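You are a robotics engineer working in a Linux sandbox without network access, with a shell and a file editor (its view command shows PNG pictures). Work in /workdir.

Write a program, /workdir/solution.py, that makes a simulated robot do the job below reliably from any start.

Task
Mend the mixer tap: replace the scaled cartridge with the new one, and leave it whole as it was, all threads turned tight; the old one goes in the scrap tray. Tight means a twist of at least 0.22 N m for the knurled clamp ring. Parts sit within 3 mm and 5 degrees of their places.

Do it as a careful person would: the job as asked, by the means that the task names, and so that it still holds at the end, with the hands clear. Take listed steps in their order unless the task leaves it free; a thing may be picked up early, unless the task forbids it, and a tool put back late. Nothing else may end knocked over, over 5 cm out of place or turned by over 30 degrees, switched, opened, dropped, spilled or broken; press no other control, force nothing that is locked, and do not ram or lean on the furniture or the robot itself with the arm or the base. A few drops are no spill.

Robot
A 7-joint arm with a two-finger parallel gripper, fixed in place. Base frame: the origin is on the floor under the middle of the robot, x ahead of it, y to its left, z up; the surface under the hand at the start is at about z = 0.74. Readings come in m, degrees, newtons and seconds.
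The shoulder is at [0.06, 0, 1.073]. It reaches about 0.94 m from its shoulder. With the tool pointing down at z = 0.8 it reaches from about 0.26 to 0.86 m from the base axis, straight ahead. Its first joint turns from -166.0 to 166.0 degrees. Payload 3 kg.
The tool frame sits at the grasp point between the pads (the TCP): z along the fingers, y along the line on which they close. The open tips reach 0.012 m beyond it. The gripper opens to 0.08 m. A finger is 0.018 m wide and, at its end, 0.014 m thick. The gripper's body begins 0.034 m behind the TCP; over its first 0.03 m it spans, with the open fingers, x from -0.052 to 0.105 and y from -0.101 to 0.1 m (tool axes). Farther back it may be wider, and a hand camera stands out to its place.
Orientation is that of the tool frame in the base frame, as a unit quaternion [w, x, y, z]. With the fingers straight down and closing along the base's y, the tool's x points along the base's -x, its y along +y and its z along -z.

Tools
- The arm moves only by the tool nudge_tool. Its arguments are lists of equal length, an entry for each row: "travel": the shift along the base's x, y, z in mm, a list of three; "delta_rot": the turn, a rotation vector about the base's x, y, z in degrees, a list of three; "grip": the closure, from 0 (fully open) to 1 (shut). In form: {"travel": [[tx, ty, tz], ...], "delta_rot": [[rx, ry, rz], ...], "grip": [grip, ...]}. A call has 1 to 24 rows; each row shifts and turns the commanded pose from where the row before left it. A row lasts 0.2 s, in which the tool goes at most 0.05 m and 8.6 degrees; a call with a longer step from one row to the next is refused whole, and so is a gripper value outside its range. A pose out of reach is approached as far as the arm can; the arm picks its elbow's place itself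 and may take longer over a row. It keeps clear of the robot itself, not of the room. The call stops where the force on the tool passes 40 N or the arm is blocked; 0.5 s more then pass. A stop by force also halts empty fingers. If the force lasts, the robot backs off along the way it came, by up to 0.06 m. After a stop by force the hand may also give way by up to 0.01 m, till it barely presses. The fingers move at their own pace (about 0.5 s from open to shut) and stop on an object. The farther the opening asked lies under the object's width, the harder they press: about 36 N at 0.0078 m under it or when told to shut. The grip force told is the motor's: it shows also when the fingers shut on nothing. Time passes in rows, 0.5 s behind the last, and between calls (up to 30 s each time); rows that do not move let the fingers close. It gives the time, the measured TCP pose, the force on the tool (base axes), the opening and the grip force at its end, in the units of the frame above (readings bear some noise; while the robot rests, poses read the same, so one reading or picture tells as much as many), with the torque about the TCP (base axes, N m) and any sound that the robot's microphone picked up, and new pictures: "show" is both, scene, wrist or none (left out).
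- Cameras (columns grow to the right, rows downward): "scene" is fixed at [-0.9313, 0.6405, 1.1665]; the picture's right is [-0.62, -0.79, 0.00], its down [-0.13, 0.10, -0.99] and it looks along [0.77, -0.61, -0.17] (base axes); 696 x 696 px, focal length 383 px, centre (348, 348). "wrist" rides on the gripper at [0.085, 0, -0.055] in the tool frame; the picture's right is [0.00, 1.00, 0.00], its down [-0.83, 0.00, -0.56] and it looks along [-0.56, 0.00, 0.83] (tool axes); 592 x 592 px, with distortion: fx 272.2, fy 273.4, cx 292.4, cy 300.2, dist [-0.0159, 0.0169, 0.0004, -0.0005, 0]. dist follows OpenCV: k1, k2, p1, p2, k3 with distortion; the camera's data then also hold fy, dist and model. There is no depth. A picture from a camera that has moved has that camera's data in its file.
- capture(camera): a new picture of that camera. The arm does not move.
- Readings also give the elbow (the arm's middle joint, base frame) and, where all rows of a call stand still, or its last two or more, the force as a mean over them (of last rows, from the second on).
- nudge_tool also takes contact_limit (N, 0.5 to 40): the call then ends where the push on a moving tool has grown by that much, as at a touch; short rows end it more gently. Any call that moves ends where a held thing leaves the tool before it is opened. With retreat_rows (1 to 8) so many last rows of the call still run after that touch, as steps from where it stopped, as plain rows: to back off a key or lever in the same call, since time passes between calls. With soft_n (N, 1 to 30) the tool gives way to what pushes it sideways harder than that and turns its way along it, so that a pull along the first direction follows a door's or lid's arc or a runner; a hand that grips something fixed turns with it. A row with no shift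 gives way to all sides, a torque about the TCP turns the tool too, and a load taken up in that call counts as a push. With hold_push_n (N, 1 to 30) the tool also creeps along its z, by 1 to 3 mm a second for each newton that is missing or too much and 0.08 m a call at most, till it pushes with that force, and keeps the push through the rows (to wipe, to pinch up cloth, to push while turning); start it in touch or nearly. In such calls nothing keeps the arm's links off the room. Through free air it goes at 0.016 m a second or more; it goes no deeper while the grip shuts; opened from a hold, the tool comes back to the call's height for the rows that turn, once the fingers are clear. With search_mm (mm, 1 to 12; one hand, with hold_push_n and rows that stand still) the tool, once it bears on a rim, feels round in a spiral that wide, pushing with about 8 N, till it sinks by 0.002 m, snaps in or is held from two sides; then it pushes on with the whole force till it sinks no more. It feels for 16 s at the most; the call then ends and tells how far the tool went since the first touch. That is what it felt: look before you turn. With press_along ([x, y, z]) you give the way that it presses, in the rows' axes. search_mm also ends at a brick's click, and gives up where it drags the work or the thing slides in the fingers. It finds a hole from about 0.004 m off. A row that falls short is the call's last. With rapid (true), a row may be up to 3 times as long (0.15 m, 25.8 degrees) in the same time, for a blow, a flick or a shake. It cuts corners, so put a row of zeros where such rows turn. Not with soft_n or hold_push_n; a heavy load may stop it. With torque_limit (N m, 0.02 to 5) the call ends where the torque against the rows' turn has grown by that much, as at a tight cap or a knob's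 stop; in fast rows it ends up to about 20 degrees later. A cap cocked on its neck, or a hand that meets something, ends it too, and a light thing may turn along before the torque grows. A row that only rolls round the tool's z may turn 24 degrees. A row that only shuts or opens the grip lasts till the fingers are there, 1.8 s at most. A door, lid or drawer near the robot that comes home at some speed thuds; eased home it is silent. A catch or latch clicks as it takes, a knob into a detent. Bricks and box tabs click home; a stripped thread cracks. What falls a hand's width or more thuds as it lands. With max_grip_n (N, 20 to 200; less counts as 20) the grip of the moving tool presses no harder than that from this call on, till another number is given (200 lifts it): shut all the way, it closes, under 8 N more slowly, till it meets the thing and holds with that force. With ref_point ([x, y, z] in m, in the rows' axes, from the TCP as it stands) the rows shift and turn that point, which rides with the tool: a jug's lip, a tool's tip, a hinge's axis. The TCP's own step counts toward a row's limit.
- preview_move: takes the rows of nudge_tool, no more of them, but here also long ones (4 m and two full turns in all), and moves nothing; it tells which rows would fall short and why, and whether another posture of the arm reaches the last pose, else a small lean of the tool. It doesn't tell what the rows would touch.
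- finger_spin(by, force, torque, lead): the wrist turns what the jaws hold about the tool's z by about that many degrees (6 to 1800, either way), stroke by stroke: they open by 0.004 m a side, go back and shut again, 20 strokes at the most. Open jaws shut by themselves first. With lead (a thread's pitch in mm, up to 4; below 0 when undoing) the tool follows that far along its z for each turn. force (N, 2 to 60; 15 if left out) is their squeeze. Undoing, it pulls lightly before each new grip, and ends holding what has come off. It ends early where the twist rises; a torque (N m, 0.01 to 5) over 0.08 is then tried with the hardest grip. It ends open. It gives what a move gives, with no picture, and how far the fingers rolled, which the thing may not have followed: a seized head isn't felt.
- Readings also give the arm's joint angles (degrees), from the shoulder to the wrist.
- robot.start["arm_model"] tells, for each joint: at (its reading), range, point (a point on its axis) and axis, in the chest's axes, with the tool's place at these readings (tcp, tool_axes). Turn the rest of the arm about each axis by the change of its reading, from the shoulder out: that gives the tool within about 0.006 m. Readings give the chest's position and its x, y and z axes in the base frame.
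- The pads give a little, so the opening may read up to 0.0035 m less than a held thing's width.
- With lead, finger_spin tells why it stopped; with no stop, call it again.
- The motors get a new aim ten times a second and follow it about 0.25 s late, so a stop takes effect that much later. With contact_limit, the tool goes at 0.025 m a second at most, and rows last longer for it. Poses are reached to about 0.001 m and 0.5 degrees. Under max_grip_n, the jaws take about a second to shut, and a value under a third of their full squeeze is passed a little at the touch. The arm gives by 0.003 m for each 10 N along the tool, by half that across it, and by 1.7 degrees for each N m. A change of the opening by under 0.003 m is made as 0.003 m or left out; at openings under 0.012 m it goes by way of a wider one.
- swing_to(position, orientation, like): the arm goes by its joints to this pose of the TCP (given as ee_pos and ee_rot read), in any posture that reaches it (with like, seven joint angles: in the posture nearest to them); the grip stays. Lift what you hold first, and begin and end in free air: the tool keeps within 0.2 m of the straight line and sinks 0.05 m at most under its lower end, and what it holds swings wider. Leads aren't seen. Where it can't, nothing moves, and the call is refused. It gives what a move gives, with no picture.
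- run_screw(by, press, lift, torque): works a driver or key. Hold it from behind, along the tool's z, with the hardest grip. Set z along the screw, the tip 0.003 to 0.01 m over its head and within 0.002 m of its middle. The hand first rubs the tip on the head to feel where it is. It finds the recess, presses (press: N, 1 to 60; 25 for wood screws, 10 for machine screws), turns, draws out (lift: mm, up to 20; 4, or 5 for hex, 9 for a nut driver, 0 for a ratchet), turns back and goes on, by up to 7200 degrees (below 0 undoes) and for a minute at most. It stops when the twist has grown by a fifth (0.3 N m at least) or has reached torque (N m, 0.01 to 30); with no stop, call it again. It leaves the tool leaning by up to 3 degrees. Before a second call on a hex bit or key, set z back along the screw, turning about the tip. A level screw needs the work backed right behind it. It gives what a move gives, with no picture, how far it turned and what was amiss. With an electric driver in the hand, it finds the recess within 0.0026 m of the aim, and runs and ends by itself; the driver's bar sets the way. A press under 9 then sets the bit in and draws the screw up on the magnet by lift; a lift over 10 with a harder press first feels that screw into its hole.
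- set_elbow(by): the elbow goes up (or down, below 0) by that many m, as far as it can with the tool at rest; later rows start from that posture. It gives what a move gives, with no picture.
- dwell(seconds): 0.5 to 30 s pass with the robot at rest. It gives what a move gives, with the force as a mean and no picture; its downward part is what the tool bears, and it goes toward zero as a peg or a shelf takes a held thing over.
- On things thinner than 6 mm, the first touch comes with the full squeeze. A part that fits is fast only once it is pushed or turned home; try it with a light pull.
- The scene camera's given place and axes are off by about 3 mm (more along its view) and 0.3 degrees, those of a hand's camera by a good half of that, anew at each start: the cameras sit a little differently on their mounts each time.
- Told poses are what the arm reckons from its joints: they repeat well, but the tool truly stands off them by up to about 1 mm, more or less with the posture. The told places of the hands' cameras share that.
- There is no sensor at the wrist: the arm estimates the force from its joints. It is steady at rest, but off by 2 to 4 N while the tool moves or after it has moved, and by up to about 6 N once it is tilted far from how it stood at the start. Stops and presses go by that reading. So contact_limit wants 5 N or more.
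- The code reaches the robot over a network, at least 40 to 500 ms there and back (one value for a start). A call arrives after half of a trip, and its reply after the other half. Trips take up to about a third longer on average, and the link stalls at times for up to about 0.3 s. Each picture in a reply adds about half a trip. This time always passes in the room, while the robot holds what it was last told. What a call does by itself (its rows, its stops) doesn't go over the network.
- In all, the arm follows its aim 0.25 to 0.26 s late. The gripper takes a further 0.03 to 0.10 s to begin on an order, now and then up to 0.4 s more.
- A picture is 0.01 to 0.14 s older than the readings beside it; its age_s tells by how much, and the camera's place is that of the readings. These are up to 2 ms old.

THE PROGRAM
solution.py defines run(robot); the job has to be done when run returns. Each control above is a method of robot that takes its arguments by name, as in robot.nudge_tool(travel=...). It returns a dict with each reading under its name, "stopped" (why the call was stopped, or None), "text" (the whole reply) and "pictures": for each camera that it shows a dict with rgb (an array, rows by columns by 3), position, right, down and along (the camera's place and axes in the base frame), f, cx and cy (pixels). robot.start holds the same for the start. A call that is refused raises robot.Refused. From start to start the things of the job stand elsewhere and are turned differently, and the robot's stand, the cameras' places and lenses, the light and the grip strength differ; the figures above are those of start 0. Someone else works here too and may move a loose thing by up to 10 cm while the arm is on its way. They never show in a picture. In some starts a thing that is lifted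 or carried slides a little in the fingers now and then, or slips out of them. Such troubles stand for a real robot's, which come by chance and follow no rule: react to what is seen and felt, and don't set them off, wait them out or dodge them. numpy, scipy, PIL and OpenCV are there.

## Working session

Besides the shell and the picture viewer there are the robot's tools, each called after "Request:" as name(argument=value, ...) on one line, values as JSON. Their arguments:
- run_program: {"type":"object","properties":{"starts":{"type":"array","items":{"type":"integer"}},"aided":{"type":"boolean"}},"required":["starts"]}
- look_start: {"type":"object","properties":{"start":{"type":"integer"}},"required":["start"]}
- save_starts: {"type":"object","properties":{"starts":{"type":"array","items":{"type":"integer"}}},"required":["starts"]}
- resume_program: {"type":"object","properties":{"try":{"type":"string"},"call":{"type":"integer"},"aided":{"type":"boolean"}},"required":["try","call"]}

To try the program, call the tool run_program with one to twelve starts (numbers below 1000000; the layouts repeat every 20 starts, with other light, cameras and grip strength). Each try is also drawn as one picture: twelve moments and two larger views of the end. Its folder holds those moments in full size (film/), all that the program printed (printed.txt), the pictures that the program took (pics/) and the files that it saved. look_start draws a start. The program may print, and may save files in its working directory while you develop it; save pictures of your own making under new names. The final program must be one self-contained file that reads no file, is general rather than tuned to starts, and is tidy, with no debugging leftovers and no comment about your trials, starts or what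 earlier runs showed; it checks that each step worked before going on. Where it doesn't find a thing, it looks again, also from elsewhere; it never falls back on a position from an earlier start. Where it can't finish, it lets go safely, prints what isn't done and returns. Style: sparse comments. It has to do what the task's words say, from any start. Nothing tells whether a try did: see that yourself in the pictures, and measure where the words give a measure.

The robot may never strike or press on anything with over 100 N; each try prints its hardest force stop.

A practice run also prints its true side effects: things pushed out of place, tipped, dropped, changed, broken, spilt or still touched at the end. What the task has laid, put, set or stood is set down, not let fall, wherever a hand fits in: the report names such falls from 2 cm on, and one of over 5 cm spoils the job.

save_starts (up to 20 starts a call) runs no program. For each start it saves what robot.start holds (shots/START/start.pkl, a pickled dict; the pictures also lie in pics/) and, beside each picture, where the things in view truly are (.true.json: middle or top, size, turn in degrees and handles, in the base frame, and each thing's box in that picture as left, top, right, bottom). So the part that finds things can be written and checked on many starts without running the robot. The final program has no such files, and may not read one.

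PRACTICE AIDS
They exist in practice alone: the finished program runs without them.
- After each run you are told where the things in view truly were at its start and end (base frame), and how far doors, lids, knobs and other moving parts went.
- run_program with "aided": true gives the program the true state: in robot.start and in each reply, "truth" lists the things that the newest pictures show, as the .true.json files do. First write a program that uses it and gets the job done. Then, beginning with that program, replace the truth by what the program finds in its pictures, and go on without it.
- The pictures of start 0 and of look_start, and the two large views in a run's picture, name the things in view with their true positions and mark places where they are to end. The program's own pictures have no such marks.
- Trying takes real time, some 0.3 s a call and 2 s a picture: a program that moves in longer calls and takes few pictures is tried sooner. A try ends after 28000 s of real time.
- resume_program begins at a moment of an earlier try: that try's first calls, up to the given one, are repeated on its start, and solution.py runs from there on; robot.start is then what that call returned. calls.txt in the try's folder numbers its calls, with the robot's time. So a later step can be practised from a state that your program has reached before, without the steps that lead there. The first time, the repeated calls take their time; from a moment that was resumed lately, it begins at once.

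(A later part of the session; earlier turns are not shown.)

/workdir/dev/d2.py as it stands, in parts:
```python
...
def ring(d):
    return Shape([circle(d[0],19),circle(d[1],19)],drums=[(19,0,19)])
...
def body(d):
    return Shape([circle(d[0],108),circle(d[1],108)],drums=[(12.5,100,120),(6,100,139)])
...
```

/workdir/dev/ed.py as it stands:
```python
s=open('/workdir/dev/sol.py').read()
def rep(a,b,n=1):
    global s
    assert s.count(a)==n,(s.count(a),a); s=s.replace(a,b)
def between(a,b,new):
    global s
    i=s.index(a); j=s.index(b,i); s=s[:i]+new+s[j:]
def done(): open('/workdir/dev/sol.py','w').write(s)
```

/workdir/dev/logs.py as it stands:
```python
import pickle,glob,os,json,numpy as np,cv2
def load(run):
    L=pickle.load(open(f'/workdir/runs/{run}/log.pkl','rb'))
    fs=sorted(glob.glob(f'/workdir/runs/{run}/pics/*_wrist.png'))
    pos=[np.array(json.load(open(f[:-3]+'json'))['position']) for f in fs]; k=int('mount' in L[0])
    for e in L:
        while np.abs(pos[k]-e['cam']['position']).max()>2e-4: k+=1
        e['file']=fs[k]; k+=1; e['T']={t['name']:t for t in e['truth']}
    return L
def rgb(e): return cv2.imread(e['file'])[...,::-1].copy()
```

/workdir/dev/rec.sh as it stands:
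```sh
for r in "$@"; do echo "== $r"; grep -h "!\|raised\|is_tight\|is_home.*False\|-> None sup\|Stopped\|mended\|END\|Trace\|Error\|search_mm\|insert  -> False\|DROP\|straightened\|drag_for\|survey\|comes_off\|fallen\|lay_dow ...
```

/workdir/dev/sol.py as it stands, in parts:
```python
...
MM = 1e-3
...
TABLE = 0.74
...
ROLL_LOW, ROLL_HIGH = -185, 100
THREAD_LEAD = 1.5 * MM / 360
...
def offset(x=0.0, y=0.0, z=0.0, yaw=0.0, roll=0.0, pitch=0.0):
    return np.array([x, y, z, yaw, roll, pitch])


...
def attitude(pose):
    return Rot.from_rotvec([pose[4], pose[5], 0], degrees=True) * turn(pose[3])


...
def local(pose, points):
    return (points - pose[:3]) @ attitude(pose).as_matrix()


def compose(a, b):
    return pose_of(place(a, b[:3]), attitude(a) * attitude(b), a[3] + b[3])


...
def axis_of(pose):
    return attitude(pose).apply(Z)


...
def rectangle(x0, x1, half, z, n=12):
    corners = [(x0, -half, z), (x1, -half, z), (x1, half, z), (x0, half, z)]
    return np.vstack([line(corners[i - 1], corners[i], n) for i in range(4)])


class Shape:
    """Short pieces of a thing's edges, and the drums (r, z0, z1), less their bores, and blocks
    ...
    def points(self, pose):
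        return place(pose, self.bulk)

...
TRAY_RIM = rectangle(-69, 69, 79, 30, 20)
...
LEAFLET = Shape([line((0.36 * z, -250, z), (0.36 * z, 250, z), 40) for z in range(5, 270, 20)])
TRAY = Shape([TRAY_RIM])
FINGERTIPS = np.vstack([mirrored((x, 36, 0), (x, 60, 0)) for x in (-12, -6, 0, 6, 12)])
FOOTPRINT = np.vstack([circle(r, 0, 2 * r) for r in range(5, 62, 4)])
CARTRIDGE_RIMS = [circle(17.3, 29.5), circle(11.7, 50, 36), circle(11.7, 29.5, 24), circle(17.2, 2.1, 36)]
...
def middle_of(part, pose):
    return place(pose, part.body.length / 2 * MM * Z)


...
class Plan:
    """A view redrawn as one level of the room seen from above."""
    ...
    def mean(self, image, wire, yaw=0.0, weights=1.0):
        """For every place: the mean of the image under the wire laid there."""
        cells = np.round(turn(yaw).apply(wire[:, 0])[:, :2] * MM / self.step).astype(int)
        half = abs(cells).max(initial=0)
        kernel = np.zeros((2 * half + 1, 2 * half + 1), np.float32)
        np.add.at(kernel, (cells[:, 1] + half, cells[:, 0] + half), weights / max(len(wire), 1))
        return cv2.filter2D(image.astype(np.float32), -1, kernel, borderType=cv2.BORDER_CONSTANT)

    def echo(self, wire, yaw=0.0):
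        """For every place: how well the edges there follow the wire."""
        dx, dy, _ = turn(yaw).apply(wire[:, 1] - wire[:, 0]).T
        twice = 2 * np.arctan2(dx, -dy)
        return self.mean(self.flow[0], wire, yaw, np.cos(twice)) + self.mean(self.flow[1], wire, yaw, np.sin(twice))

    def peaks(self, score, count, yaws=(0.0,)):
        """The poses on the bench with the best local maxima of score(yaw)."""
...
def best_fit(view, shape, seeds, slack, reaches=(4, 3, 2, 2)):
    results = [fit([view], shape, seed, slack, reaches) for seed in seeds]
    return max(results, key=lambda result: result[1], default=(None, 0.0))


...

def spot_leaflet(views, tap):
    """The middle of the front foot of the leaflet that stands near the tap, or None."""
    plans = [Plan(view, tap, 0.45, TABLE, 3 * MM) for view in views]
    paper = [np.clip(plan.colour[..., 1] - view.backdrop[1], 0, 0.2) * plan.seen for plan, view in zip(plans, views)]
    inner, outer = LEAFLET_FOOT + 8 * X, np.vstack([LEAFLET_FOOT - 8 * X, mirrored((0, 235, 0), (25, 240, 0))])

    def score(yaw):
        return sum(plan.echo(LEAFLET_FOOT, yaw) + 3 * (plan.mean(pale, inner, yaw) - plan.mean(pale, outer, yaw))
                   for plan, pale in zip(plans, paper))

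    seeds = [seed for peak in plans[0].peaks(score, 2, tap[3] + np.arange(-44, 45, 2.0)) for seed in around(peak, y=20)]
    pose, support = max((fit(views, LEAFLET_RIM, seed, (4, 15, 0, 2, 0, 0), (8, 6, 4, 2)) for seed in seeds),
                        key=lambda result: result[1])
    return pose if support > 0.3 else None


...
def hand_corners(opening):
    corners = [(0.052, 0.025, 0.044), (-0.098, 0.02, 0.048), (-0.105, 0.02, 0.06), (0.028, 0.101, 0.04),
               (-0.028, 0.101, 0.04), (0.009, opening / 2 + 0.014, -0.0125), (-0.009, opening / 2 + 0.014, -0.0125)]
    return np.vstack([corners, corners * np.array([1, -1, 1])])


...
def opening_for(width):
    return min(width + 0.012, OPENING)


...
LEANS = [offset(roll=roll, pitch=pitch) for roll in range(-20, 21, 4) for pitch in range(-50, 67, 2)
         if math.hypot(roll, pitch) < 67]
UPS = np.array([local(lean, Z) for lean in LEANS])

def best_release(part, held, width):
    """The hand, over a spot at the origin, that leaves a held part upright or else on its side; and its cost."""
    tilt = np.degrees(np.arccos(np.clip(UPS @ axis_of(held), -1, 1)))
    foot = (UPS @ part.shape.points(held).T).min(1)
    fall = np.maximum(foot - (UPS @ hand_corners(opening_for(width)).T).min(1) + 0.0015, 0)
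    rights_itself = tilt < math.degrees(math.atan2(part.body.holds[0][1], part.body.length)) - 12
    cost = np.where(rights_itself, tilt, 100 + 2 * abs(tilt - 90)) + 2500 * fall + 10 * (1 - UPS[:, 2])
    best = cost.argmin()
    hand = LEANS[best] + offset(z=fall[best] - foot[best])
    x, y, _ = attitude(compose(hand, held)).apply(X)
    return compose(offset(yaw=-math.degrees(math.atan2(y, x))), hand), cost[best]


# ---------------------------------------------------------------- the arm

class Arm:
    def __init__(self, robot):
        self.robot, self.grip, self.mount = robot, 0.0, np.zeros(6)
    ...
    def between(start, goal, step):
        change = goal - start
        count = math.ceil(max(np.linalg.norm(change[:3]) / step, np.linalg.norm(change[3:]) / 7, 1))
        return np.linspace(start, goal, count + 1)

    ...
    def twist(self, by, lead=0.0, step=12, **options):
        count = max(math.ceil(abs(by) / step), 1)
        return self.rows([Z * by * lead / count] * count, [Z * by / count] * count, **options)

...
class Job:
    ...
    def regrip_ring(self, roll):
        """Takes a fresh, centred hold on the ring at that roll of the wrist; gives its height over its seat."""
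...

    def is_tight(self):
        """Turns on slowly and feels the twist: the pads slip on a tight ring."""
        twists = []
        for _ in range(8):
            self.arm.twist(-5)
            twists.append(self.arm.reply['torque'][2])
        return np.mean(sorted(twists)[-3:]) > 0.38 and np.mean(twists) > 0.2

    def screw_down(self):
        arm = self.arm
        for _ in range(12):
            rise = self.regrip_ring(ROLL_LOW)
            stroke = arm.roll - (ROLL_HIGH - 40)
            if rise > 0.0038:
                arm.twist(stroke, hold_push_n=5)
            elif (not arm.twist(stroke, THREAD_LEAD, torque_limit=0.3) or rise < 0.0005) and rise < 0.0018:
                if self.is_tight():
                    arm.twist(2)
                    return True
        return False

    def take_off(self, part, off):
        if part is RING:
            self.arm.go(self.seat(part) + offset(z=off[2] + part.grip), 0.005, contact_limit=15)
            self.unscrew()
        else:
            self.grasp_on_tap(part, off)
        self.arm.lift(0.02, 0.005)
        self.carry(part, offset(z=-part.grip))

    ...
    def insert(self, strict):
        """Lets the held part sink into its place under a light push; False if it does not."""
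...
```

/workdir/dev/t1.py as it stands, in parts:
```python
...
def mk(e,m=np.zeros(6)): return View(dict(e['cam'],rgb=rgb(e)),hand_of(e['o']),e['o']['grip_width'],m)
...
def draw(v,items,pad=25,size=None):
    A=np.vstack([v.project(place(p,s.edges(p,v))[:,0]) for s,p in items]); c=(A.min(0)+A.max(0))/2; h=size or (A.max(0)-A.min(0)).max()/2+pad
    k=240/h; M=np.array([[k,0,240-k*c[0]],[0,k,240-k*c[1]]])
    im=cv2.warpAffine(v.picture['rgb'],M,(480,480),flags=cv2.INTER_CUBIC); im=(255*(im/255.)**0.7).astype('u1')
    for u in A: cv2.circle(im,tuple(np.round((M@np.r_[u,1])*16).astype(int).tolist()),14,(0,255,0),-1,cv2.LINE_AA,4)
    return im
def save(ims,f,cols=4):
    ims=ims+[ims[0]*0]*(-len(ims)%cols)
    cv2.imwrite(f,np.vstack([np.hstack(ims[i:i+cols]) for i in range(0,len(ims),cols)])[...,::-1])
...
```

```bash
cd /workdir; sh dev/rec.sh 026_start28 | grep -v "take_fallen\|comes_off" | head -60 | cut -c1-200; sh dev/rec.sh 026_start33 | grep -v "take_fallen\|comes_off" | cut -c1-200;  awk '$1>485 && $1<560' runs/026_start1/printed.txt | cut -c1-170
```

```text
== 026_start28
  60.4   ! stopped in row 1: the held thing left the tool; the commanded pose is  None  [651.5 178.5 906.0 y44.9 0.0 0.3] [-1.2, -0.3, 0.4]
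  60.4  take_off raised Lost() w 0.0
  69.3  on_tap lever -> None sup 0.17 #15 tap [652.2 178.1 740.4 y45.0 0.0 0.0]
  95.3   survey lever at [-130  -55   15] -> [-99 -57  13] lean 174 sup 0.71 #21 TRUE [-134  -54   12] tilt 177
 117.3    grasp_fallen lever [623.6 67.7 765.7 y-204.1 24.9 -171.8] list0 -> ([624.7 64.8 770.6 y-261.6 36.7 12.4] 0.0430) 
 132.7    shut_on 0.0430 -> None w 0.0433 gf 26.2 J [-2.7, 40.4, 0.5, 108.0, 44.0, 56.6, -133.8] hand [624.2 65.8 770.5 y98.4 36.7 12.3] lean 39 F [-1.4, 1.3, 0.8]
 135.9    measure_fallen  -> None [-1.4 -1.8 -2.4 y-489.2 -12.8 -143.2]sup 0.58 #23 lean 170 TRUE [-146  -78   44] tilt 177
 147.1    measure_fallen  -> None [-0.7 1.1 -6.8 y-474.4 7.8 -144.4]sup 0.69 #24 lean 91 TRUE [-246  114   55] tilt 86
 150.9    lay_down view -> None J [91.9, 41.1, -48.6, 146.8, -41.4, 32.4, -25.5] hand [417.5 121.6 763.7 y111.5 -49.3 -23.6] lean 55 F [-2.3, 0.0, -1.1] part lean 90 low -1.3
 179.7   survey lever at [-213  109   20] -> [-242   78   12] lean 177 sup 0.56 #28 TRUE [-273   95   10] tilt 179
 202.4    grasp_fallen lever [426.2 62.2 764.2 y131.8 -45.2 -170.8] list0 -> ([426.2 62.2 765.2 y80.2 -50.3 12.6] 0.0430) 
 219.2    shut_on 0.0430 -> None w 0.0433 gf 26.1 J [77.9, 43.4, -46.6, 137.8, -6.5, 49.2, -44.8] hand [425.8 62.0 766.0 y80.1 -50.2 12.5] lean 52 F [-2.2, -0.7, -1.5]
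 222.3    measure_fallen  -> None [0.8 -0.6 -0.3 y-480.8 1.1 126.9]sup 0.78 #30 lean 177 TRUE [-246  110   34] tilt 179
 233.6    measure_fallen  -> None [0.9 -0.8 -0.5 y-481.5 2.1 126.6]sup 0.72 #31 lean 90 TRUE [-185  166   65] tilt 91
 237.7    ! stopped in row 9: the force on the tool changed by as much as was aske None  [433.3 171.1 809.3 y141.0 34.6 17.7] [-1.9, 1.0, -0.5]
 237.7    lay_down view -> None J [33.3, 17.9, -19.1, 142.4, 61.6, 51.7, -179.5] hand [433.3 171.1 809.3 y141.0 34.6 17.7] lean 39 F [-1.9, 1.0, -0.5] part lean 90 low 0.1
 265.8   survey lever at [-159  163   69] -> [-118  185   92] lean 109 sup 0.26 #35 TRUE [-185  216   12] tilt 177
 310.1   survey lever at [-145  195   15] -> [-151  221   13] lean 173 sup 0.61 #41 TRUE [-185  216   12] tilt 177
 330.4    grasp_fallen lever [390.1 228.9 765.2 y191.3 94.8 -145.0] list0 -> ([390.2 228.9 766.2 y472.8 31.2 20.9] 0.0430) 
 345.5    shut_on 0.0430 -> None w 0.0438 gf 26.0 J [75.4, 34.9, -48.6, 141.2, 82.0, 64.1, -154.0] hand [390.5 229.4 766.9 y112.9 31.2 20.9] lean 38 F [-2.1, 1.5, 0.6]
 348.5    measure_fallen  -> None [-0.3 -0.2 -2.2 y251.0 15.0 -140.5]sup 0.74 #43 lean 177 TRUE [-190  192   42] tilt 177
 360.7    measure_fallen  -> None [-1.5 1.7 -1.5 y253.1 18.0 -141.2]sup 0.74 #44 lean 91 TRUE [-176  105   61] tilt 90
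 364.5    ! stopped in row 8: the force on the tool changed by as much as was aske None  [431.0 99.3 761.9 y-67.6 50.6 16.5] [-1.3, 2.8, 1.8]
 364.5    lay_down view -> None J [53.2, 47.8, -53.5, 137.0, 84.3, 90.5, 1.0] hand [431.0 99.3 761.9 y-67.6 50.6 16.5] lean 53 F [-1.3, 2.8, 1.8] part lean 90 low 0.7
 381.1   straightened [82.9, 26.4, -96.4, 140.3, 61.1, 96.9, 19.3] -> [10.6, -15.5, -0.4, 128.2, -0.1, 67.1, 0.0] 
 398.5   survey lever at [-206  113   22] -> [-176  141   12] lean 174 sup 0.64 #48 TRUE [-148  121   12] tilt 177
 420.4    grasp_fallen lever [427.1 153.2 764.7 y64.4 -102.0 140.9] list0 -> ([429.2 156.1 769.2 y411.6 -37.4 27.2] 0.0430) 
 434.4    shut_on 0.0430 -> None w 0.0405 gf 26.1 J [37.5, 33.3, -7.1, 123.2, -14.2, 67.5, -10.7] hand [428.8 156.6 768.9 y51.4 -37.3 27.3] lean 46 F [-1.3, -0.2, -0.9]
 437.5    measure_fallen  -> None [-0.0 -0.3 -4.8 y44.4 0.6 128.8]sup 0.79 #50 lean 175 TRUE [-119  124   40] tilt 177
 446.7    measure_fallen  -> None [1.6 -0.8 -6.3 y44.5 0.5 140.2]sup 0.69 #51 lean 102 TRUE [-183  272   63] tilt 98
 450.5    lay_down view -> None J [-0.5, 21.5, 19.2, 148.0, 48.0, 50.7, -157.5] hand [328.5 203.9 783.2 y132.6 33.3 36.5] lean 49 F [-1.1, 1.6, 0.2] part lean 91 low 18.7
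 478.6   survey lever at [-210  265   40] -> [-184  287   13] lean 174 sup 0.64 #55 TRUE [-149  286   12] tilt 177
 501.8    grasp_fallen lever [318.7 249.9 765.3 y102.9 -165.9 53.2] list0 -> ([318.7 249.8 766.3 y488.6 -42.2 -41.4] 0.0430) 
 519.0    shut_on 0.0430 -> None w 0.0407 gf 26.1 J [-55.5, -46.4, 129.6, 146.4, -25.0, 37.7, -30.7] hand [319.2 250.0 767.1 y129.0 -42.6 -41.3] lean 59 F [-1.3, 0.9, -3.1]
 522.0    measure_fallen  -> None [1.6 -0.5 -0.2 y88.1 2.8 107.7]sup 0.76 #57 lean 165 TRUE [-149  321   32] tilt 175
 532.5    measure_fallen  -> None [2.3 -0.6 0.2 y83.7 9.2 109.3]sup 0.74 #58 lean 92 TRUE [-152  142   36] tilt 103
 536.1    ! stopped in row 8: the force on the tool changed by as much as was aske None  [412.6 149.0 764.2 y98.9 19.6 6.9] [-1.4, 2.0, -0.7]
 536.1    lay_down view -> None J [-58.5, 47.4, 54.2, 149.8, -62.7, 21.4, -47.3] hand [412.6 149.0 764.2 y98.9 19.6 6.9] lean 21 F [-1.4, 2.0, -0.7] part lean 90 low 3.6
 551.6   straightened [-93.7, 48.9, 98.6, 155.5, -40.5, 46.0, -56.5] -> [19.8, -15.5, 1.0, 128.2, 0.4, 67.2, -0.4] 
 569.1   survey lever at [-181  159   25] -> [-182  155   22] lean 89 sup 0.53 #62 TRUE [-151  139   17] tilt 88
 592.3    grasp_fallen lever [416.9 147.9 761.9 y202.1 -86.6 -21.1] list0 -> ([415.9 149.6 765.9 y461.5 -33.9 -14.0] 0.0430) 
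 604.3    shut_on 0.0430 -> None w 0.0433 gf 25.6 J [38.8, 21.6, -6.6, 145.6, -62.4, 38.4, -10.7] hand [415.8 149.8 766.1 y101.6 -33.6 -13.9] lean 36 F [-1.7, 0.0, -1.5]
 607.3    measure_fallen  -> None [0.6 -0.6 -4.8 y104.7 0.5 50.5]sup 0.54 #64 lean 87 TRUE [-142  161   49] tilt 88
 617.3    measure_fallen  -> None [1.0 -0.5 -4.4 y104.7 0.4 50.6]sup 0.69 #65 lean 32 TRUE [-215  288   39] tilt 34
 621.0    lay_down view -> None J [15.8, 19.5, 17.6, 153.0, -5.3, 26.5, -163.8] hand [327.0 206.8 755.8 y202.3 -7.0 16.9] lean 18 F [-0.7, -0.3, 1.6] part lean 32 low 0.7
 651.0   survey lever at [-218  254   22] -> [-211  256   12] lean 1 sup 0.64 #69 TRUE [-224  288   15] tilt 0
 691.7   DROP shroud [-45.  28. 179.]
 691.7   set_down raised Lost() w 0.0794
 691.7  park raised Lost() w 0.0794
 835.6  straightened [113.4, -52.8, -117.5, 121.4, -65.8, 52.2, -8.0] -> [-4.3, -15.3, -0.3, 128.1, 0.0, 67.1, 0.0] 
 847.1   ! stopped in row 2: the held thing left the tool; the commanded pose is  None  [652.2 177.8 919.0 y45.0 0.0 -0.0] [-0.6, 1.5, -1.4]
 847.1  take_off raised Lost() w 0.0
 852.3  on_tap old cartridge -> None sup 0.36 #89 tap [652.1 177.9 740.4 y45.0 0.0 0.0]
 866.6   ! None None OUT OF REACH [199.0 227.6 936.8 y-30.3 -0.1 -0.3] [-2.1, 0.5, -1.4]
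 868.6   ! None None OUT OF REACH [200.2 226.6 937.0 y-27.5 -0.1 -0.3] [-2.4, 0.7, -0.6]
 879.6   survey old cartridge at [-275  305   15] -> [-269  342   47] lean 169 sup 0.26 #95 
 916.5   survey old cartridge at [  0   0 125] -> [ -4  -7 128] lean 20 sup 0.59 #99 TRUE [ -5  -6 128] tilt 19
 933.6    grasp_fallen old cartridge [651.6 181.9 836.8 y0.4 20.0 3.6] list0 -> ([654.5 165.8 880.9 y105.1 -1.2 -2.2] 0.0240) 
 948.8    measure_fallen  -> None [17.2 -0.3 -44.1 y-104.8 0.5 -23.5]sup 0.53 #101 lean 22 TRUE [ -6  -6 167] tilt 19
== 026_start33
 211.6   DROP old cartridge [ -36. -122.  187.]
 211.6  scrap raised Lost() w 0.0799
 215.5  on_tap old cartridge -> None sup 0.21 #34 tap [616.5 285.1 740.2 y45.1 0.0 0.0]
 240.1   survey old cartridge at [ -85 -115   15] -> [ -83 -120   18] lean 94 sup 0.56 #40 TRUE [ -83 -120   17] tilt 90
 258.1    grasp_fallen old cartridge [639.7 108.3 760.6 y-0.5 -93.3 9.1] list0 -> ([643.3 153.8 762.3 y86.3 13.4 -10.9] 0.0240) 
 266.8    shut_on 0.0240 -> None w 0.0238 gf 32.8 J [33.9, 39.7, -16.8, 116.0, 63.6, 21.4, -123.3] hand [643.6 153.9 762.3 y86.2 13.6 -10.6] lean 17 F [1.4, -1.8, 1.7]
 269.6    measure_fallen  -> None [-45.7 1.0 7.5 y-77.5 3.1 109.7]sup 0.81 #42 lean 95 TRUE [ -95 -122   55] tilt 90
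 282.8    measure_fallen  -> None [-47.3 1.9 9.1 y-74.6 -1.0 109.8]sup 0.72 #43 lean 90 TRUE [-209  262   39] tilt 85
 286.6    ! stopped in row 9: the force on the tool changed by as much as was aske None  [291.2 310.5 765.5 y-46.3 -11.5 -16.6] [0.6, -1.4, 0.5]
 286.6    lay_down view -> None J [124.6, 37.8, -49.0, 151.8, 42.1, 13.9, 84.3] hand [291.2 310.5 765.5 y-46.3 -11.5 -16.6] lean 20 F [0.6, -1.4, 0.5] part lean 90 low 0.9
 291.4    ! None None OUT OF REACH [279.2 318.3 884.4 y-46.1 -11.7 -16.9] [0.8, -2.7, 0.1]
 292.7   ! None None OUT OF REACH [279.2 318.4 884.8 y-46.1 -11.7 -16.9] [0.9, -2.1, 0.3]
 293.5   ! None None OUT OF REACH [279.1 318.4 884.8 y-46.1 -11.7 -16.9] [1.0, -2.1, 0.3]
 297.6   straightened [163.7, 26.8, -94.6, 157.2, 13.3, 30.3, 101.8] -> [53.8, -15.2, 1.5, 128.0, 0.7, 67.4, -0.4] 
 313.9   survey old cartridge at [-209  262   18] -> [-203  261   18] lean 93 sup 0.56 #47 TRUE [-205  261   17] tilt 90
 330.8    grasp_fallen old cartridge [267.6 353.0 759.5 y-1.0 74.8 55.3] list0 -> ([279.7 337.6 762.9 y124.8 20.9 24.1] 0.0355) 
 339.7    ! stopped in row 11: the force on the tool changed by as much as was ask None  [282.4 334.5 768.9 y124.9 21.1 23.6] [0.3, 0.2, 1.7]
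 364.1   survey old cartridge at [-203  261   18] -> [-204  261   17] lean 92 sup 0.58 #52 TRUE [-205  261   17] tilt 90
 380.9    grasp_fallen old cartridge [267.6 352.5 758.7 y-0.5 73.5 55.2] list1 -> ([297.2 314.3 761.9 y126.2 7.5 14.8] 0.0240) 
 389.4    ! stopped in row 10: the force on the tool changed by as much as was ask None  [299.4 314.4 767.8 y126.0 7.7 14.7] [-0.6, -1.1, 4.3]
 413.1   survey old cartridge at [-204  261   17] -> [-204  261   18] lean 92 sup 0.58 #57 TRUE [-205  261   17] tilt 90
 431.7    grasp_fallen old cartridge [267.7 352.5 759.3 y-0.8 74.2 55.3] list2 -> ([298.2 312.4 760.8 y304.0 32.1 31.6] 0.0240) 
 441.2    ! stopped in row 10: the force on the tool changed by as much as was ask None  [304.2 307.8 768.9 y-55.8 31.9 31.3] [-0.4, 1.1, 2.4]
 462.5   survey old cartridge at [-204  261   18] -> [-204  261   18] lean 93 sup 0.58 #62 TRUE [-205  261   17] tilt 90
 516.5   survey old cartridge at [-173  230   18] -> [-170  251   18] lean 92 sup 0.58 #66 TRUE [-172  250   17] tilt 90
 535.1    grasp_fallen old cartridge [289.3 358.2 758.9 y2.9 45.5 79.8] list1 -> ([306.4 348.2 762.4 y151.0 19.3 29.1] 0.0355) 
 546.1    shut_on 0.0355 -> None w 0.0344 gf 33.3 J [161.1, -47.0, -127.2, 143.6, -13.8, 22.2, -108.0] hand [306.5 348.3 762.8 y150.5 19.4 28.8] lean 35 F [-0.1, 0.0, -1.1]
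 548.9    measure_fallen  -> None [13.9 -1.3 -15.4 y-150.6 -1.4 -53.9]sup 0.68 #68 lean 89 TRUE [-166  227   49] tilt 89
 557.7    measure_fallen  -> None [11.4 -1.2 -13.8 y-150.3 -0.8 -56.7]sup 0.72 #69 lean 3 TRUE [-211  169   52] tilt 3
 561.3    ! stopped in row 9: the force on the tool changed by as much as was aske None  [343.2 260.5 760.1 y134.7 -40.1 -40.2] [0.1, -4.2, 2.1]
 561.3    lay_down view -> None J [163.8, -89.0, -109.2, 139.8, -115.8, 132.7, -13.1] hand [343.2 260.5 760.1 y134.7 -40.1 -40.2] lean 57 F [0.1, -4.2, 2.1] part lean 1 low 4.8
 564.3    ! None None OUT OF REACH [328.2 275.6 775.3 y134.6 -39.7 -40.3] [1.3, -4.6, 0.1]
 575.7   straightened [162.4, -78.6, -78.7, 142.0, -88.6, 142.8, -16.5] -> [44.7, -15.5, 1.0, 128.3, 0.3, 67.0, -0.2] 
 592.0   survey old cartridge at [-210  171   37] -> [-210  171   35] lean 0 sup 0.65 #73 TRUE [-211  170   34] tilt 0
 691.8   ! stopped in row 4: it sank and bears again, or is held from two sides;  None  [616.8 284.4 863.0 y33.5 1.3 -1.4] [-0.2, -2.0, 1.4]
 691.8   press 10 4 search_mm=3 -> None F [-0.2, -2.0, 1.4] [1.3 -0.5 69.2 y0.4 0.2 0.1]
 793.8   is_tight  -> False [-0.2, -0.38, -0.3, -0.29, -0.32, -0.21, -0.22, -0.2]
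 806.3   ! stopped in row 14: the torque grew by the amount asked; the commanded  None  [615.5 283.7 861.6 y39.3 0.3 -0.2] [1.0, -0.5, -0.5]
 812.6   is_tight  -> True [0.4, 0.51, 0.33, 0.26, 0.26, 0.08, -0.4, 0.58]
The tap is mended.
END t=906 pics=124
 485.4   measure_held view -> None [0.2 0.8 -53.3 y0.4 0.5 2.1]sup 0.78 #73 w 0.0240
 488.3   measure_held view -> None [0.2 1.0 -53.5 y0.2 0.5 2.0]sup 0.77 #74 w 0.0240
 489.9   DROP new cartridge [ -3.  -0. 173.]
 489.9   align raised Lost() w 0.0801
 489.9  insert raised Lost() w 0.0801
 493.9  on_tap new cartridge -> [-0.3 -0.2 0.5 y-1.5 0.1 -0.1] sup 0.66 #75 tap [283.2 686.0 739.5 y89.8 0.0 0.0]
 493.9  take_off new cartridge [-0.3 -0.2 0.5 y-1.5 0.1 -0.1]
 497.8   shut_on 0.0240 -> None w 0.0240 gf 31.4
 501.0   measure_held view -> None [-1.0 -0.1 -52.9 y-1.2 -0.3 0.9]sup 0.74 #76 w 0.0240
 501.0  insert  strict=True
 501.0   follow 179 184 184 far 1 turn 1
 502.9   measure_held view -> None [-0.8 0.1 -53.0 y-1.2 -0.3 1.2]sup 0.75 #77 w 0.0240
 505.7   measure_held view -> None [-0.9 0.3 -53.4 y-1.2 -0.3 1.4]sup 0.74 #78 w 0.0240
 508.6   measure_held view -> None [-1.3 0.4 -53.0 y-1.2 -0.2 1.5]sup 0.76 #79 w 0.0240
 511.4   measure_held view -> None [-1.1 0.5 -53.2 y-1.1 -0.2 1.4]sup 0.74 #80 w 0.0240
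 514.3   measure_held view -> None [-1.3 0.2 -52.9 y-1.1 -0.3 1.5]sup 0.75 #81 w 0.0240
 517.1   measure_held view -> None [-1.1 0.2 -53.2 y-1.1 -0.2 1.3]sup 0.76 #82 w 0.0240
 517.1   align True -> True miss [0.5 0.4 -0.2 y0.2 0.3 -0.1]
 522.8   press 7 24 soft_n=5 -> None F [-0.2, -0.2, 1.3] [0.2 -0.5 73.3 y0.2 0.3 -0.1]
 522.8  insert  -> True 
 526.6  press 12 16 soft_n=5 -> None F [-1.6, -1.2, 11.2] [1.9 -0.3 69.9 y0.1 0.2 -0.4]
 529.2  press 2 10 soft_n=3 -> None F [-0.6, 0.8, 1.0] [0.7 -0.0 70.0 y0.1 0.1 0.0]
 533.0  on_tap new cartridge -> [-0.4 0.1 1.1 y2.3 0.0 -0.2] sup 0.65 #83 tap [283.2 685.6 739.5 y89.8 0.0 0.0]
 533.0  is_home new cartridge -> False 
 536.7  on_tap new cartridge -> [-0.2 -0.1 0.2 y-0.1 0.1 -0.1] sup 0.65 #84 tap [283.4 685.5 739.5 y89.8 0.0 0.0]
 540.6  shut_on 0.0240 -> None w 0.0240 gf 31.2
 544.4  press 16 16 soft_n=5 -> None F [-0.1, -2.4, 15.9] [0.4 -0.1 69.5 y-1.1 -0.2 0.7]
 547.0  press 2 10 soft_n=3 -> None F [-0.1, 0.1, 1.3] [-0.4 0.1 69.6 y-1.1 -0.1 1.1]
 550.9  on_tap new cartridge -> [-0.2 -0.0 0.6 y-1.6 0.0 -0.1] sup 0.68 #85 tap [283.3 685.8 739.5 y89.9 0.0 0.0]
 550.9  is_home new cartridge -> True 
 550.9 install clamp ring
 550.9  pick clamp ring
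 554.3   spot_part clamp ring [308.6 498.9 738.5 y-72.7 0.0 0.0] 0.1400 -> [308.3 498.1 744.2 y0.0 0.0 0.0] sup 0.35 #86
 554.3   grasp_for view clamp ring -> [308.3 498.1 765.2 y90.0 0.0 0.0] 
 558.1   refit clamp ring [308.3 498.1 744.2 y0.0 0.0 0.0] -> [309.0 498.5 740.2 y0.0 0.0 0.0] sup 0.83 #87
```

```bash
cd /workdir; for r in runs/02[456]_*; do echo -n "$(basename $r) "; awk '/screw_down/,/is_home clamp/' $r/printed.txt | grep -o "twist [-0-9]* of.* T [-0-9.]*\|is_tight.*" | sed 's/ of.* T / T/; s/twist //' | tr '\n' ';' | cut -c1-230; echo; done | grep -v "^$"; python3 - <<'EOF'
import sys; sys.path.insert(0,'/workdir/dev')
from logs import *
L=load('026_start33')
for e in L:
    if 'spare parts tray' in e['T']: print(e['T']['spare parts tray']); break
EOF
```

```text
024_start20 -231 T-0.18;-227 T0.01;-226 T-0.08;-226 T0.08;-25 T0.07;is_tight  -> False [0.04, 0.13, 0.05, -0.02, 0.04, 0.11, -0.01, -0.03];-128 T0.27;is_tight  -> True [0.14, 0.14, 0.26, 0.57, 0.78, 0.49, 0.34, 0.2];1 T-0.38;
024_start21 -233 T-0.04;-228 T-0.04;-228 T0.08;-228 T-0.01;-186 T-0.37;is_tight  -> True [0.67, 0.73, 0.53, 0.43, 0.17, 0.21, 0.02, 0.85];0 T0.1;
024_start22 -229 T0.13;-225 T-0.15;-225 T0.1;-225 T-0.05;-216 T-0.26;is_tight  -> True [0.64, 0.51, 0.37, 0.13, 0.06, 0.02, 0.54, 0.58];1 T-0.07;
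024_start23 -233 T0.0;-225 T-0.07;-224 T0.14;-224 T-0.1;-186 T0.03;is_tight  -> True [0.76, 0.5, 0.37, 0.18, 0.0, 0.52, 0.76, 0.64];0 T-0.22;
024_start24 -233 T-0.03;-226 T-0.18;-225 T-0.04;-226 T-0.02;-226 T0.28;is_tight  -> False [0.18, -0.22, 0.33, 0.48, 0.31, 0.31, 0.19, -0.05];-1 T-0.01;is_tight  -> True [0.32, 0.42, 0.25, -0.02, 0.1, 0.63, 0.36, 0.37];1 T-0.22;
024_start25 -233 T-0.01;-228 T-0.09;-227 T-0.01;-227 T-0.06;-139 T0.06;is_tight  -> False [0.1, 0.09, 0.06, 0.12, 0.03, -0.11, 0.15, 0.31];-2 T0.21;is_tight  -> True [0.36, 0.28, 0.05, 0.62, 0.86, 0.72, 0.47, 0.39];0 T-0.36;
024_start28 -231 T0.13;-225 T0.03;-225 T-0.12;-225 T0.13;-205 T-0.45;is_tight  -> True [0.72, 0.49, 0.52, 0.31, 0.1, 0.16, 0.6, 0.39];1 T-0.01;
024_start30 -232 T-0.15;-225 T-0.09;-225 T0.02;-224 T0.09;-173 T-0.02;is_tight  -> True [0.28, 0.19, 0.22, 0.01, 0.07, 0.45, 0.52, 0.31];1 T-0.36;
024_start32 -232 T-0.06;-226 T-0.2;-225 T-0.01;-225 T-0.03;-184 T-0.15;is_tight  -> True [0.26, 0.38, 0.12, 0.6, 0.77, 0.83, 0.46, 0.47];1 T-0.42;
024_start33 -232 T-0.21;-225 T-0.17;-226 T-0.16;-225 T-0.13;is_tight  -> False [-0.18, -0.14, -0.23, -0.13, -0.03, -0.02, -0.17, -0.18];-147 T-0.25;is_tight  -> True [-0.04, -0.12, 0.28, 0.5, 0.33, 0.43, 0.37, 0.15];0 T-0.69;
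024_start34 -231 T0.12;-225 T-0.06;-225 T-0.02;-224 T-0.06;-197 T0.07;is_tight  -> True [0.6, 0.47, 0.37, 0.37, 0.13, 0.08, 0.32, 0.74];1 T0.15;
024_start35 -231 T-0.11;-225 T-0.13;-225 T-0.12;-225 T0.15;-212 T0.02;is_tight  -> True [0.43, 0.19, 0.39, 0.13, 0.14, -0.04, 0.47, 0.46];1 T0.02;
025_start20 -230 T0.04;-226 T0.0;-225 T-0.11;-225 T0.08;-202 T-0.41;is_tight  -> True [0.67, 0.37, 0.35, 0.28, -0.02, 0.08, 0.56, 0.3];1 T-0.12;
025_start21 
025_start22 
025_start24 
025_start25 -232 T0.11;-226 T-0.01;-226 T-0.01;-226 T-0.04;-184 T-0.23;is_tight  -> True [0.36, 0.28, 0.28, 0.62, 0.49, 0.47, 0.62, 0.5];0 T-0.28;
025_start26 -233 T0.11;-226 T0.11;-225 T0.09;-224 T0.14;-205 T-0.3;is_tight  -> True [0.95, 1.01, 0.72, 0.61, 0.36, 0.27, 0.69, 1.05];1 T0.36;
025_start27 -229 T0.08;-224 T0.17;-224 T0.32;-224 T0.21;-195 T0.04;is_tight  -> True [0.68, 0.66, 0.48, 0.6, 0.35, 0.31, -0.1, 0.83];0 T0.03;
025_start29 -234 T0.12;-227 T0.14;-227 T0.02;-227 T-0.02;-188 T-0.08;is_tight  -> True [0.43, 0.5, 0.24, 0.28, 0.23, 0.15, 0.08, 0.54];1 T0.13;
025_start3 
025_start30 -231 T0.06;-224 T-0.02;-225 T-0.08;-225 T-0.13;-192 T-0.34;is_tight  -> True [0.11, 0.07, -0.08, 0.35, 0.47, 0.35, 0.34, 0.29];1 T-0.4;
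025_start31 
025_start35 -229 T0.09;-224 T0.06;-225 T0.01;-225 T0.11;-214 T-0.23;is_tight  -> True [0.68, 0.42, 0.4, 0.16, 0.07, -0.15, 0.29, 0.53];1 T-0.18;
026_start0 -230 T0.1;-89 T0.18;-236 T0.06;-225 T0.32;-226 T0.06;is_tight  -> False [-0.03, -0.07, 0.22, 0.18, 0.1, -0.15, 0.18, 0.0];-57 T-0.04;is_tight  -> True [0.62, 0.9, 0.85, 0.57, 0.38, 0.4, 0.06, 0.93];0 T0.05;
026_start1 -233 T-0.11;-226 T-0.06;-227 T-0.26;-226 T-0.03;-194 T-0.17;is_tight  -> True [0.48, 0.53, 0.27, 0.22, 0.31, 0.06, -0.06, 0.48];1 T0.04;
026_start12 -236 T0.03;-232 T-0.06;-232 T-0.04;-232 T0.0;-157 T-0.22;is_tight  -> True [0.56, 0.36, 0.26, 0.19, -0.28, 0.56, 0.49, 0.34];1 T-0.24;
026_start22 
026_start23 -232 T-0.03;-225 T-0.01;-225 T-0.01;-224 T0.06;is_tight  -> False [0.07, 0.02, 0.09, 0.02, 0.0, -0.01, 0.06, 0.11];-145 T0.01;is_tight  -> True [0.74, 0.52, 0.42, 0.26, 0.09, 0.7, 0.85, 0.59];0 T-0.34;
026_start24 -231 T0.08;-226 T0.03;-226 T0.23;-226 T0.02;-184 T-0.04;is_tight  -> True [0.63, 0.67, 0.28, 0.36, 0.14, -0.15, 0.28, 0.6];1 T0.14;
026_start28 -232 T-0.01;-225 T-0.07;-225 T0.15;-224 T0.17;-190 T0.12;is_tight  -> True [0.79, 0.52, 0.4, 0.18, 0.16, -0.17, 0.64, 0.42];1 T-0.04;
026_start31 -233 T-0.1;-227 T-0.01;-226 T-0.03;-227 T-0.12;-186 T-0.45;is_tight  -> True [0.53, 0.33, 0.35, 0.27, 0.13, -0.01, 0.49, 0.44];1 T-0.16;
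026_start33 -231 T-0.15;-225 T-0.2;-224 T-0.22;-225 T-0.28;is_tight  -> False [-0.2, -0.38, -0.3, -0.29, -0.32, -0.21, -0.22, -0.2];-155 T-0.47;is_tight  -> True [0.4, 0.51, 0.33, 0.26, 0.26, 0.08, -0.4, 0.58];0 T-0.55;
026_start34 -232 T0.02;-227 T0.11;-226 T0.07;-225 T0.01;-202 T-0.21;is_tight  -> True [0.69, 0.55, 0.38, 0.32, 0.32, 0.06, -0.12, 0.6];1 T0.11;
026_start5 
026_start9 -228 T0.01;-227 T-0.12;-227 T-0.05;-227 T-0.04;-184 T-0.32;is_tight  -> True [0.45, 0.62, 0.52, 0.53, 0.46, 0.2, -0.26, 0.74];-0 T-0.26;
{'name': 'spare parts tray', 'centre': [0.368, 0.375, 0.745], 'size': [0.13, 0.13, 0.011], 'yaw': -41.0, 'tilt': 0, 'foot_top_z': [0.74, 0.751]}
```

```bash
cd /workdir; cat > /tmp/e.py <<'EOF'
import sys; sys.path.insert(0,'dev')
from ed import *
between("def best_release(part, held, width):","# ---------------------------------------------------------------- the arm",'''def best_release(part, held, width):
    """The hand that leaves a held part over the origin, upright or else flat on its side; and its cost."""
    tilt = np.degrees(np.arccos(np.clip(UPS @ axis_of(held), -1, 1)))
    heights = UPS @ part.shape.points(held).T
    foot, top = heights.min(1), heights.max(1)
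    fall = np.maximum(foot - (UPS @ hand_corners(opening_for(width)).T).min(1) + 0.0015, 0)
    rights_itself = tilt < math.degrees(math.atan2(part.body.holds[0][1], part.body.length)) - 12
    lying = 40 + 2 * abs(tilt - 90) + 1500 * (top - foot)
    cost = np.where(rights_itself, tilt, lying) + 2500 * fall + 10 * (1 - UPS[:, 2])
    best = cost.argmin()
    left = compose(LEANS[best], held)
    hand = LEANS[best] - offset(*middle_of(part, left)[:2], foot[best] - fall[best])
    x, y, _ = attitude(left).apply(X)
    return compose(offset(yaw=-math.degrees(math.atan2(y, x))), hand), cost[best]


''')
rep('''    def is_tight(self):
        """Turns on slowly and feels the twist: the pads slip on a tight ring."""''','''    def is_tight(self, idle):
        """Turns on slowly and feels the twist over its idle reading: the pads slip on a tight ring."""''')
rep("twists.append(self.arm.reply['torque'][2])","twists.append(self.arm.reply['torque'][2] - idle)")
between("    def screw_down(self):","    def take_off(self, part, off):",'''    def screw_down(self):
        arm, idle = self.arm, []
        for _ in range(12):
            rise = self.regrip_ring(ROLL_LOW)
            idle.append(arm.reply['torque'][2])
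            stroke = arm.roll - (ROLL_HIGH - 40)
            if rise > 0.0038:
                arm.twist(stroke, hold_push_n=5)
                idle.append(arm.reply['torque'][2])
            elif arm.twist(stroke, THREAD_LEAD, torque_limit=0.3) and rise > 0.0005:
                idle.append(arm.reply['torque'][2])
            elif rise < 0.0018 and self.is_tight(np.median(idle)):
                return True
        return False

''')
rep("TRAY = Shape([TRAY_RIM])\n","TRAY = Shape([TRAY_RIM])\nSPARES_TRAY = Shape([rectangle(-64, 64, 64, 11, 20)])\n")
rep('''def spot_leaflet(views, tap):''','''def spot_spares_tray(view, centre):
    plan = Plan(view, centre, 0.28, TABLE + 0.011, 3 * MM)
    brown = np.clip(plan.colour[..., 1] - view.backdrop[1], 0, 0.2) * (plan.colour[..., 1] < 0.5) * plan.seen
    inner, outer = rectangle(-55, 55, 55, 0), rectangle(-75, 75, 75, 0)

    def score(yaw):
        return plan.echo(SPARES_TRAY.wires, yaw) + 3 * (plan.mean(brown, inner, yaw) - plan.mean(brown, outer, yaw))

    pose, support = best_fit(view, SPARES_TRAY, plan.peaks(score, 1, np.arange(0, 90, 3.0)), (4, 4, 0, 3, 0, 0))
    return pose if support > 0.3 else None


def spot_leaflet(views, tap):''')
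done()
EOF
python3 /tmp/e.py
cat > dev/h6.py <<'EOF'
from f0 import *
import sol,glob,os
bf=sol.best_fit; last=[0,0]
def bf2(*a,**k):
    r=bf(*a,**k); last[:]=r; return r
sol.best_fit=bf2; ims=[]
for r in sorted(glob.glob('/workdir/runs/02[456]_*')):
    r=os.path.basename(r); L=load(r); i=[k for k,e in enumerate(L) if 'overview' in e['tag'] or 'prepare' in e['tag'] and 'look_from' in e['tag'] and 'search' not in e['tag']]
    e=L[i[0]]; t=[x['T']['spare parts tray'] for x in L if 'spare parts tray' in x['T']][0]
    v=mk(e,e['mount']); sol.spot_spares_tray(v,e['loose']['new cartridge']); p=last[0]
    print(r,e['tag'],'sup %.2f'%last[1],np.round((p[:2]-t['centre'][:2])*1000),round((p[3]-t['yaw']+45)%90-45),np.round(local(e['tap'],np.array(t['centre']))*1000))
    if len(ims)<12 and r.startswith('025'): ims.append(draw(v,[(SPARES_TRAY,p)],60))
save(ims,'/tmp/a.png',4)
EOF
OMP_NUM_THREADS=1 python3 dev/h6.py
```

```text
024_start20 look_from/overview/prepare sup 0.74 [-0. -4.] 0 [ -7. 238.   5.]
024_start21 look_from/overview/prepare sup 0.84 [ 4. -2.] -1 [-81. 261.   4.]
024_start22 look_from/overview/prepare sup 0.85 [-1. -4.] 0 [-47. 249.   5.]
024_start23 look_from/overview/prepare sup 0.92 [ 1. -3.] 0 [-93. 233.   5.]
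024_start24 look_from/overview/prepare sup 0.85 [ 3. -3.] 0 [-30. 264.   5.]
024_start25 look_from/overview/prepare sup 0.80 [-5. -1.] 0 [-111.  274.    5.]
024_start28 look_from/overview/prepare sup 0.86 [-0. -4.] 1 [-19. 255.   5.]
024_start30 look_from/overview/prepare sup 0.76 [ 1. -2.] -1 [-78. 249.   5.]
024_start32 look_from/overview/prepare sup 0.86 [-1. -4.] 0 [ -7. 255.   5.]
024_start33 look_from/overview/prepare sup 0.90 [ 1. -2.] 0 [-112.  239.    5.]
024_start34 look_from/overview/prepare sup 0.91 [-0. -3.] 0 [ -9. 250.   5.]
024_start35 look_from/overview/prepare sup 0.94 [ 1. -2.] 0 [-23. 248.   6.]
025_start20 look_from/overview/prepare sup 0.80 [-0. -4.] -1 [ -7. 238.   5.]
025_start21 look_from/overview/prepare sup 0.84 [ 4. -2.] -1 [-81. 261.   4.]
025_start22 look_from/overview/prepare sup 0.84 [-0. -4.] 0 [-47. 249.   4.]
025_start24 look_from/overview/prepare sup 0.92 [ 3. -1.] 0 [-30. 264.   5.]
025_start25 look_from/overview/prepare sup 0.83 [-5. -1.] 0 [-111.  274.    5.]
025_start26 look_from/overview/prepare sup 0.87 [-1. -1.] 0 [-73. 252.   5.]
025_start27 look_from/overview/prepare sup 0.88 [ 0. -3.] 1 [-75. 237.   5.]
025_start29 look_from/overview/prepare sup 0.91 [-1. -3.] 0 [-78. 218.   5.]
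025_start3 look_from/overview/prepare sup 0.88 [ 0. -1.] 0 [-93. 233.   5.]
025_start30 look_from/overview/prepare sup 0.77 [ 0. -2.] 0 [-78. 249.   5.]
025_start31 look_from/overview/prepare sup 0.72 [ 2. -1.] 0 [-103.  219.    5.]
025_start35 look_from/overview/prepare sup 0.95 [ 1. -2.] 0 [-23. 248.   6.]
026_start0 look_from/overview/prepare sup 0.88 [ 1. -3.] -1 [ -8. 238.   5.]
026_start1 look_from/overview/prepare sup 0.85 [ 2. -3.] -1 [-81. 259.   5.]
026_start12 look_from/overview/prepare sup 0.83 [-2. -5.] 0 [ -5. 255.   5.]
026_start22 look_from/overview/prepare sup 0.85 [-1. -4.] 0 [-47. 248.   5.]
026_start23 look_from/overview/prepare sup 0.92 [ 1. -3.] 0 [-93. 233.   5.]
026_start24 look_from/overview/prepare sup 0.92 [ 3. -1.] 0 [-30. 264.   5.]
026_start28 look_from/overview/prepare sup 0.82 [ 0. -4.] 0 [-19. 254.   5.]
026_start31 look_from/overview/prepare sup 0.73 [ 2. -1.] 0 [-103.  220.    5.]
026_start33 look_from/overview/prepare sup 0.90 [ 1. -2.] 0 [-112.  240.    5.]
026_start34 look_from/overview/prepare sup 0.92 [-0. -3.] 0 [ -9. 250.   5.]
026_start5 look_from/overview/prepare sup 0.88 [-1.  0.] 0 [-113.  272.    5.]
026_start9 look_from/overview/prepare sup 0.92 [ 1. -2.] 0 [-78. 219.   5.]
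```

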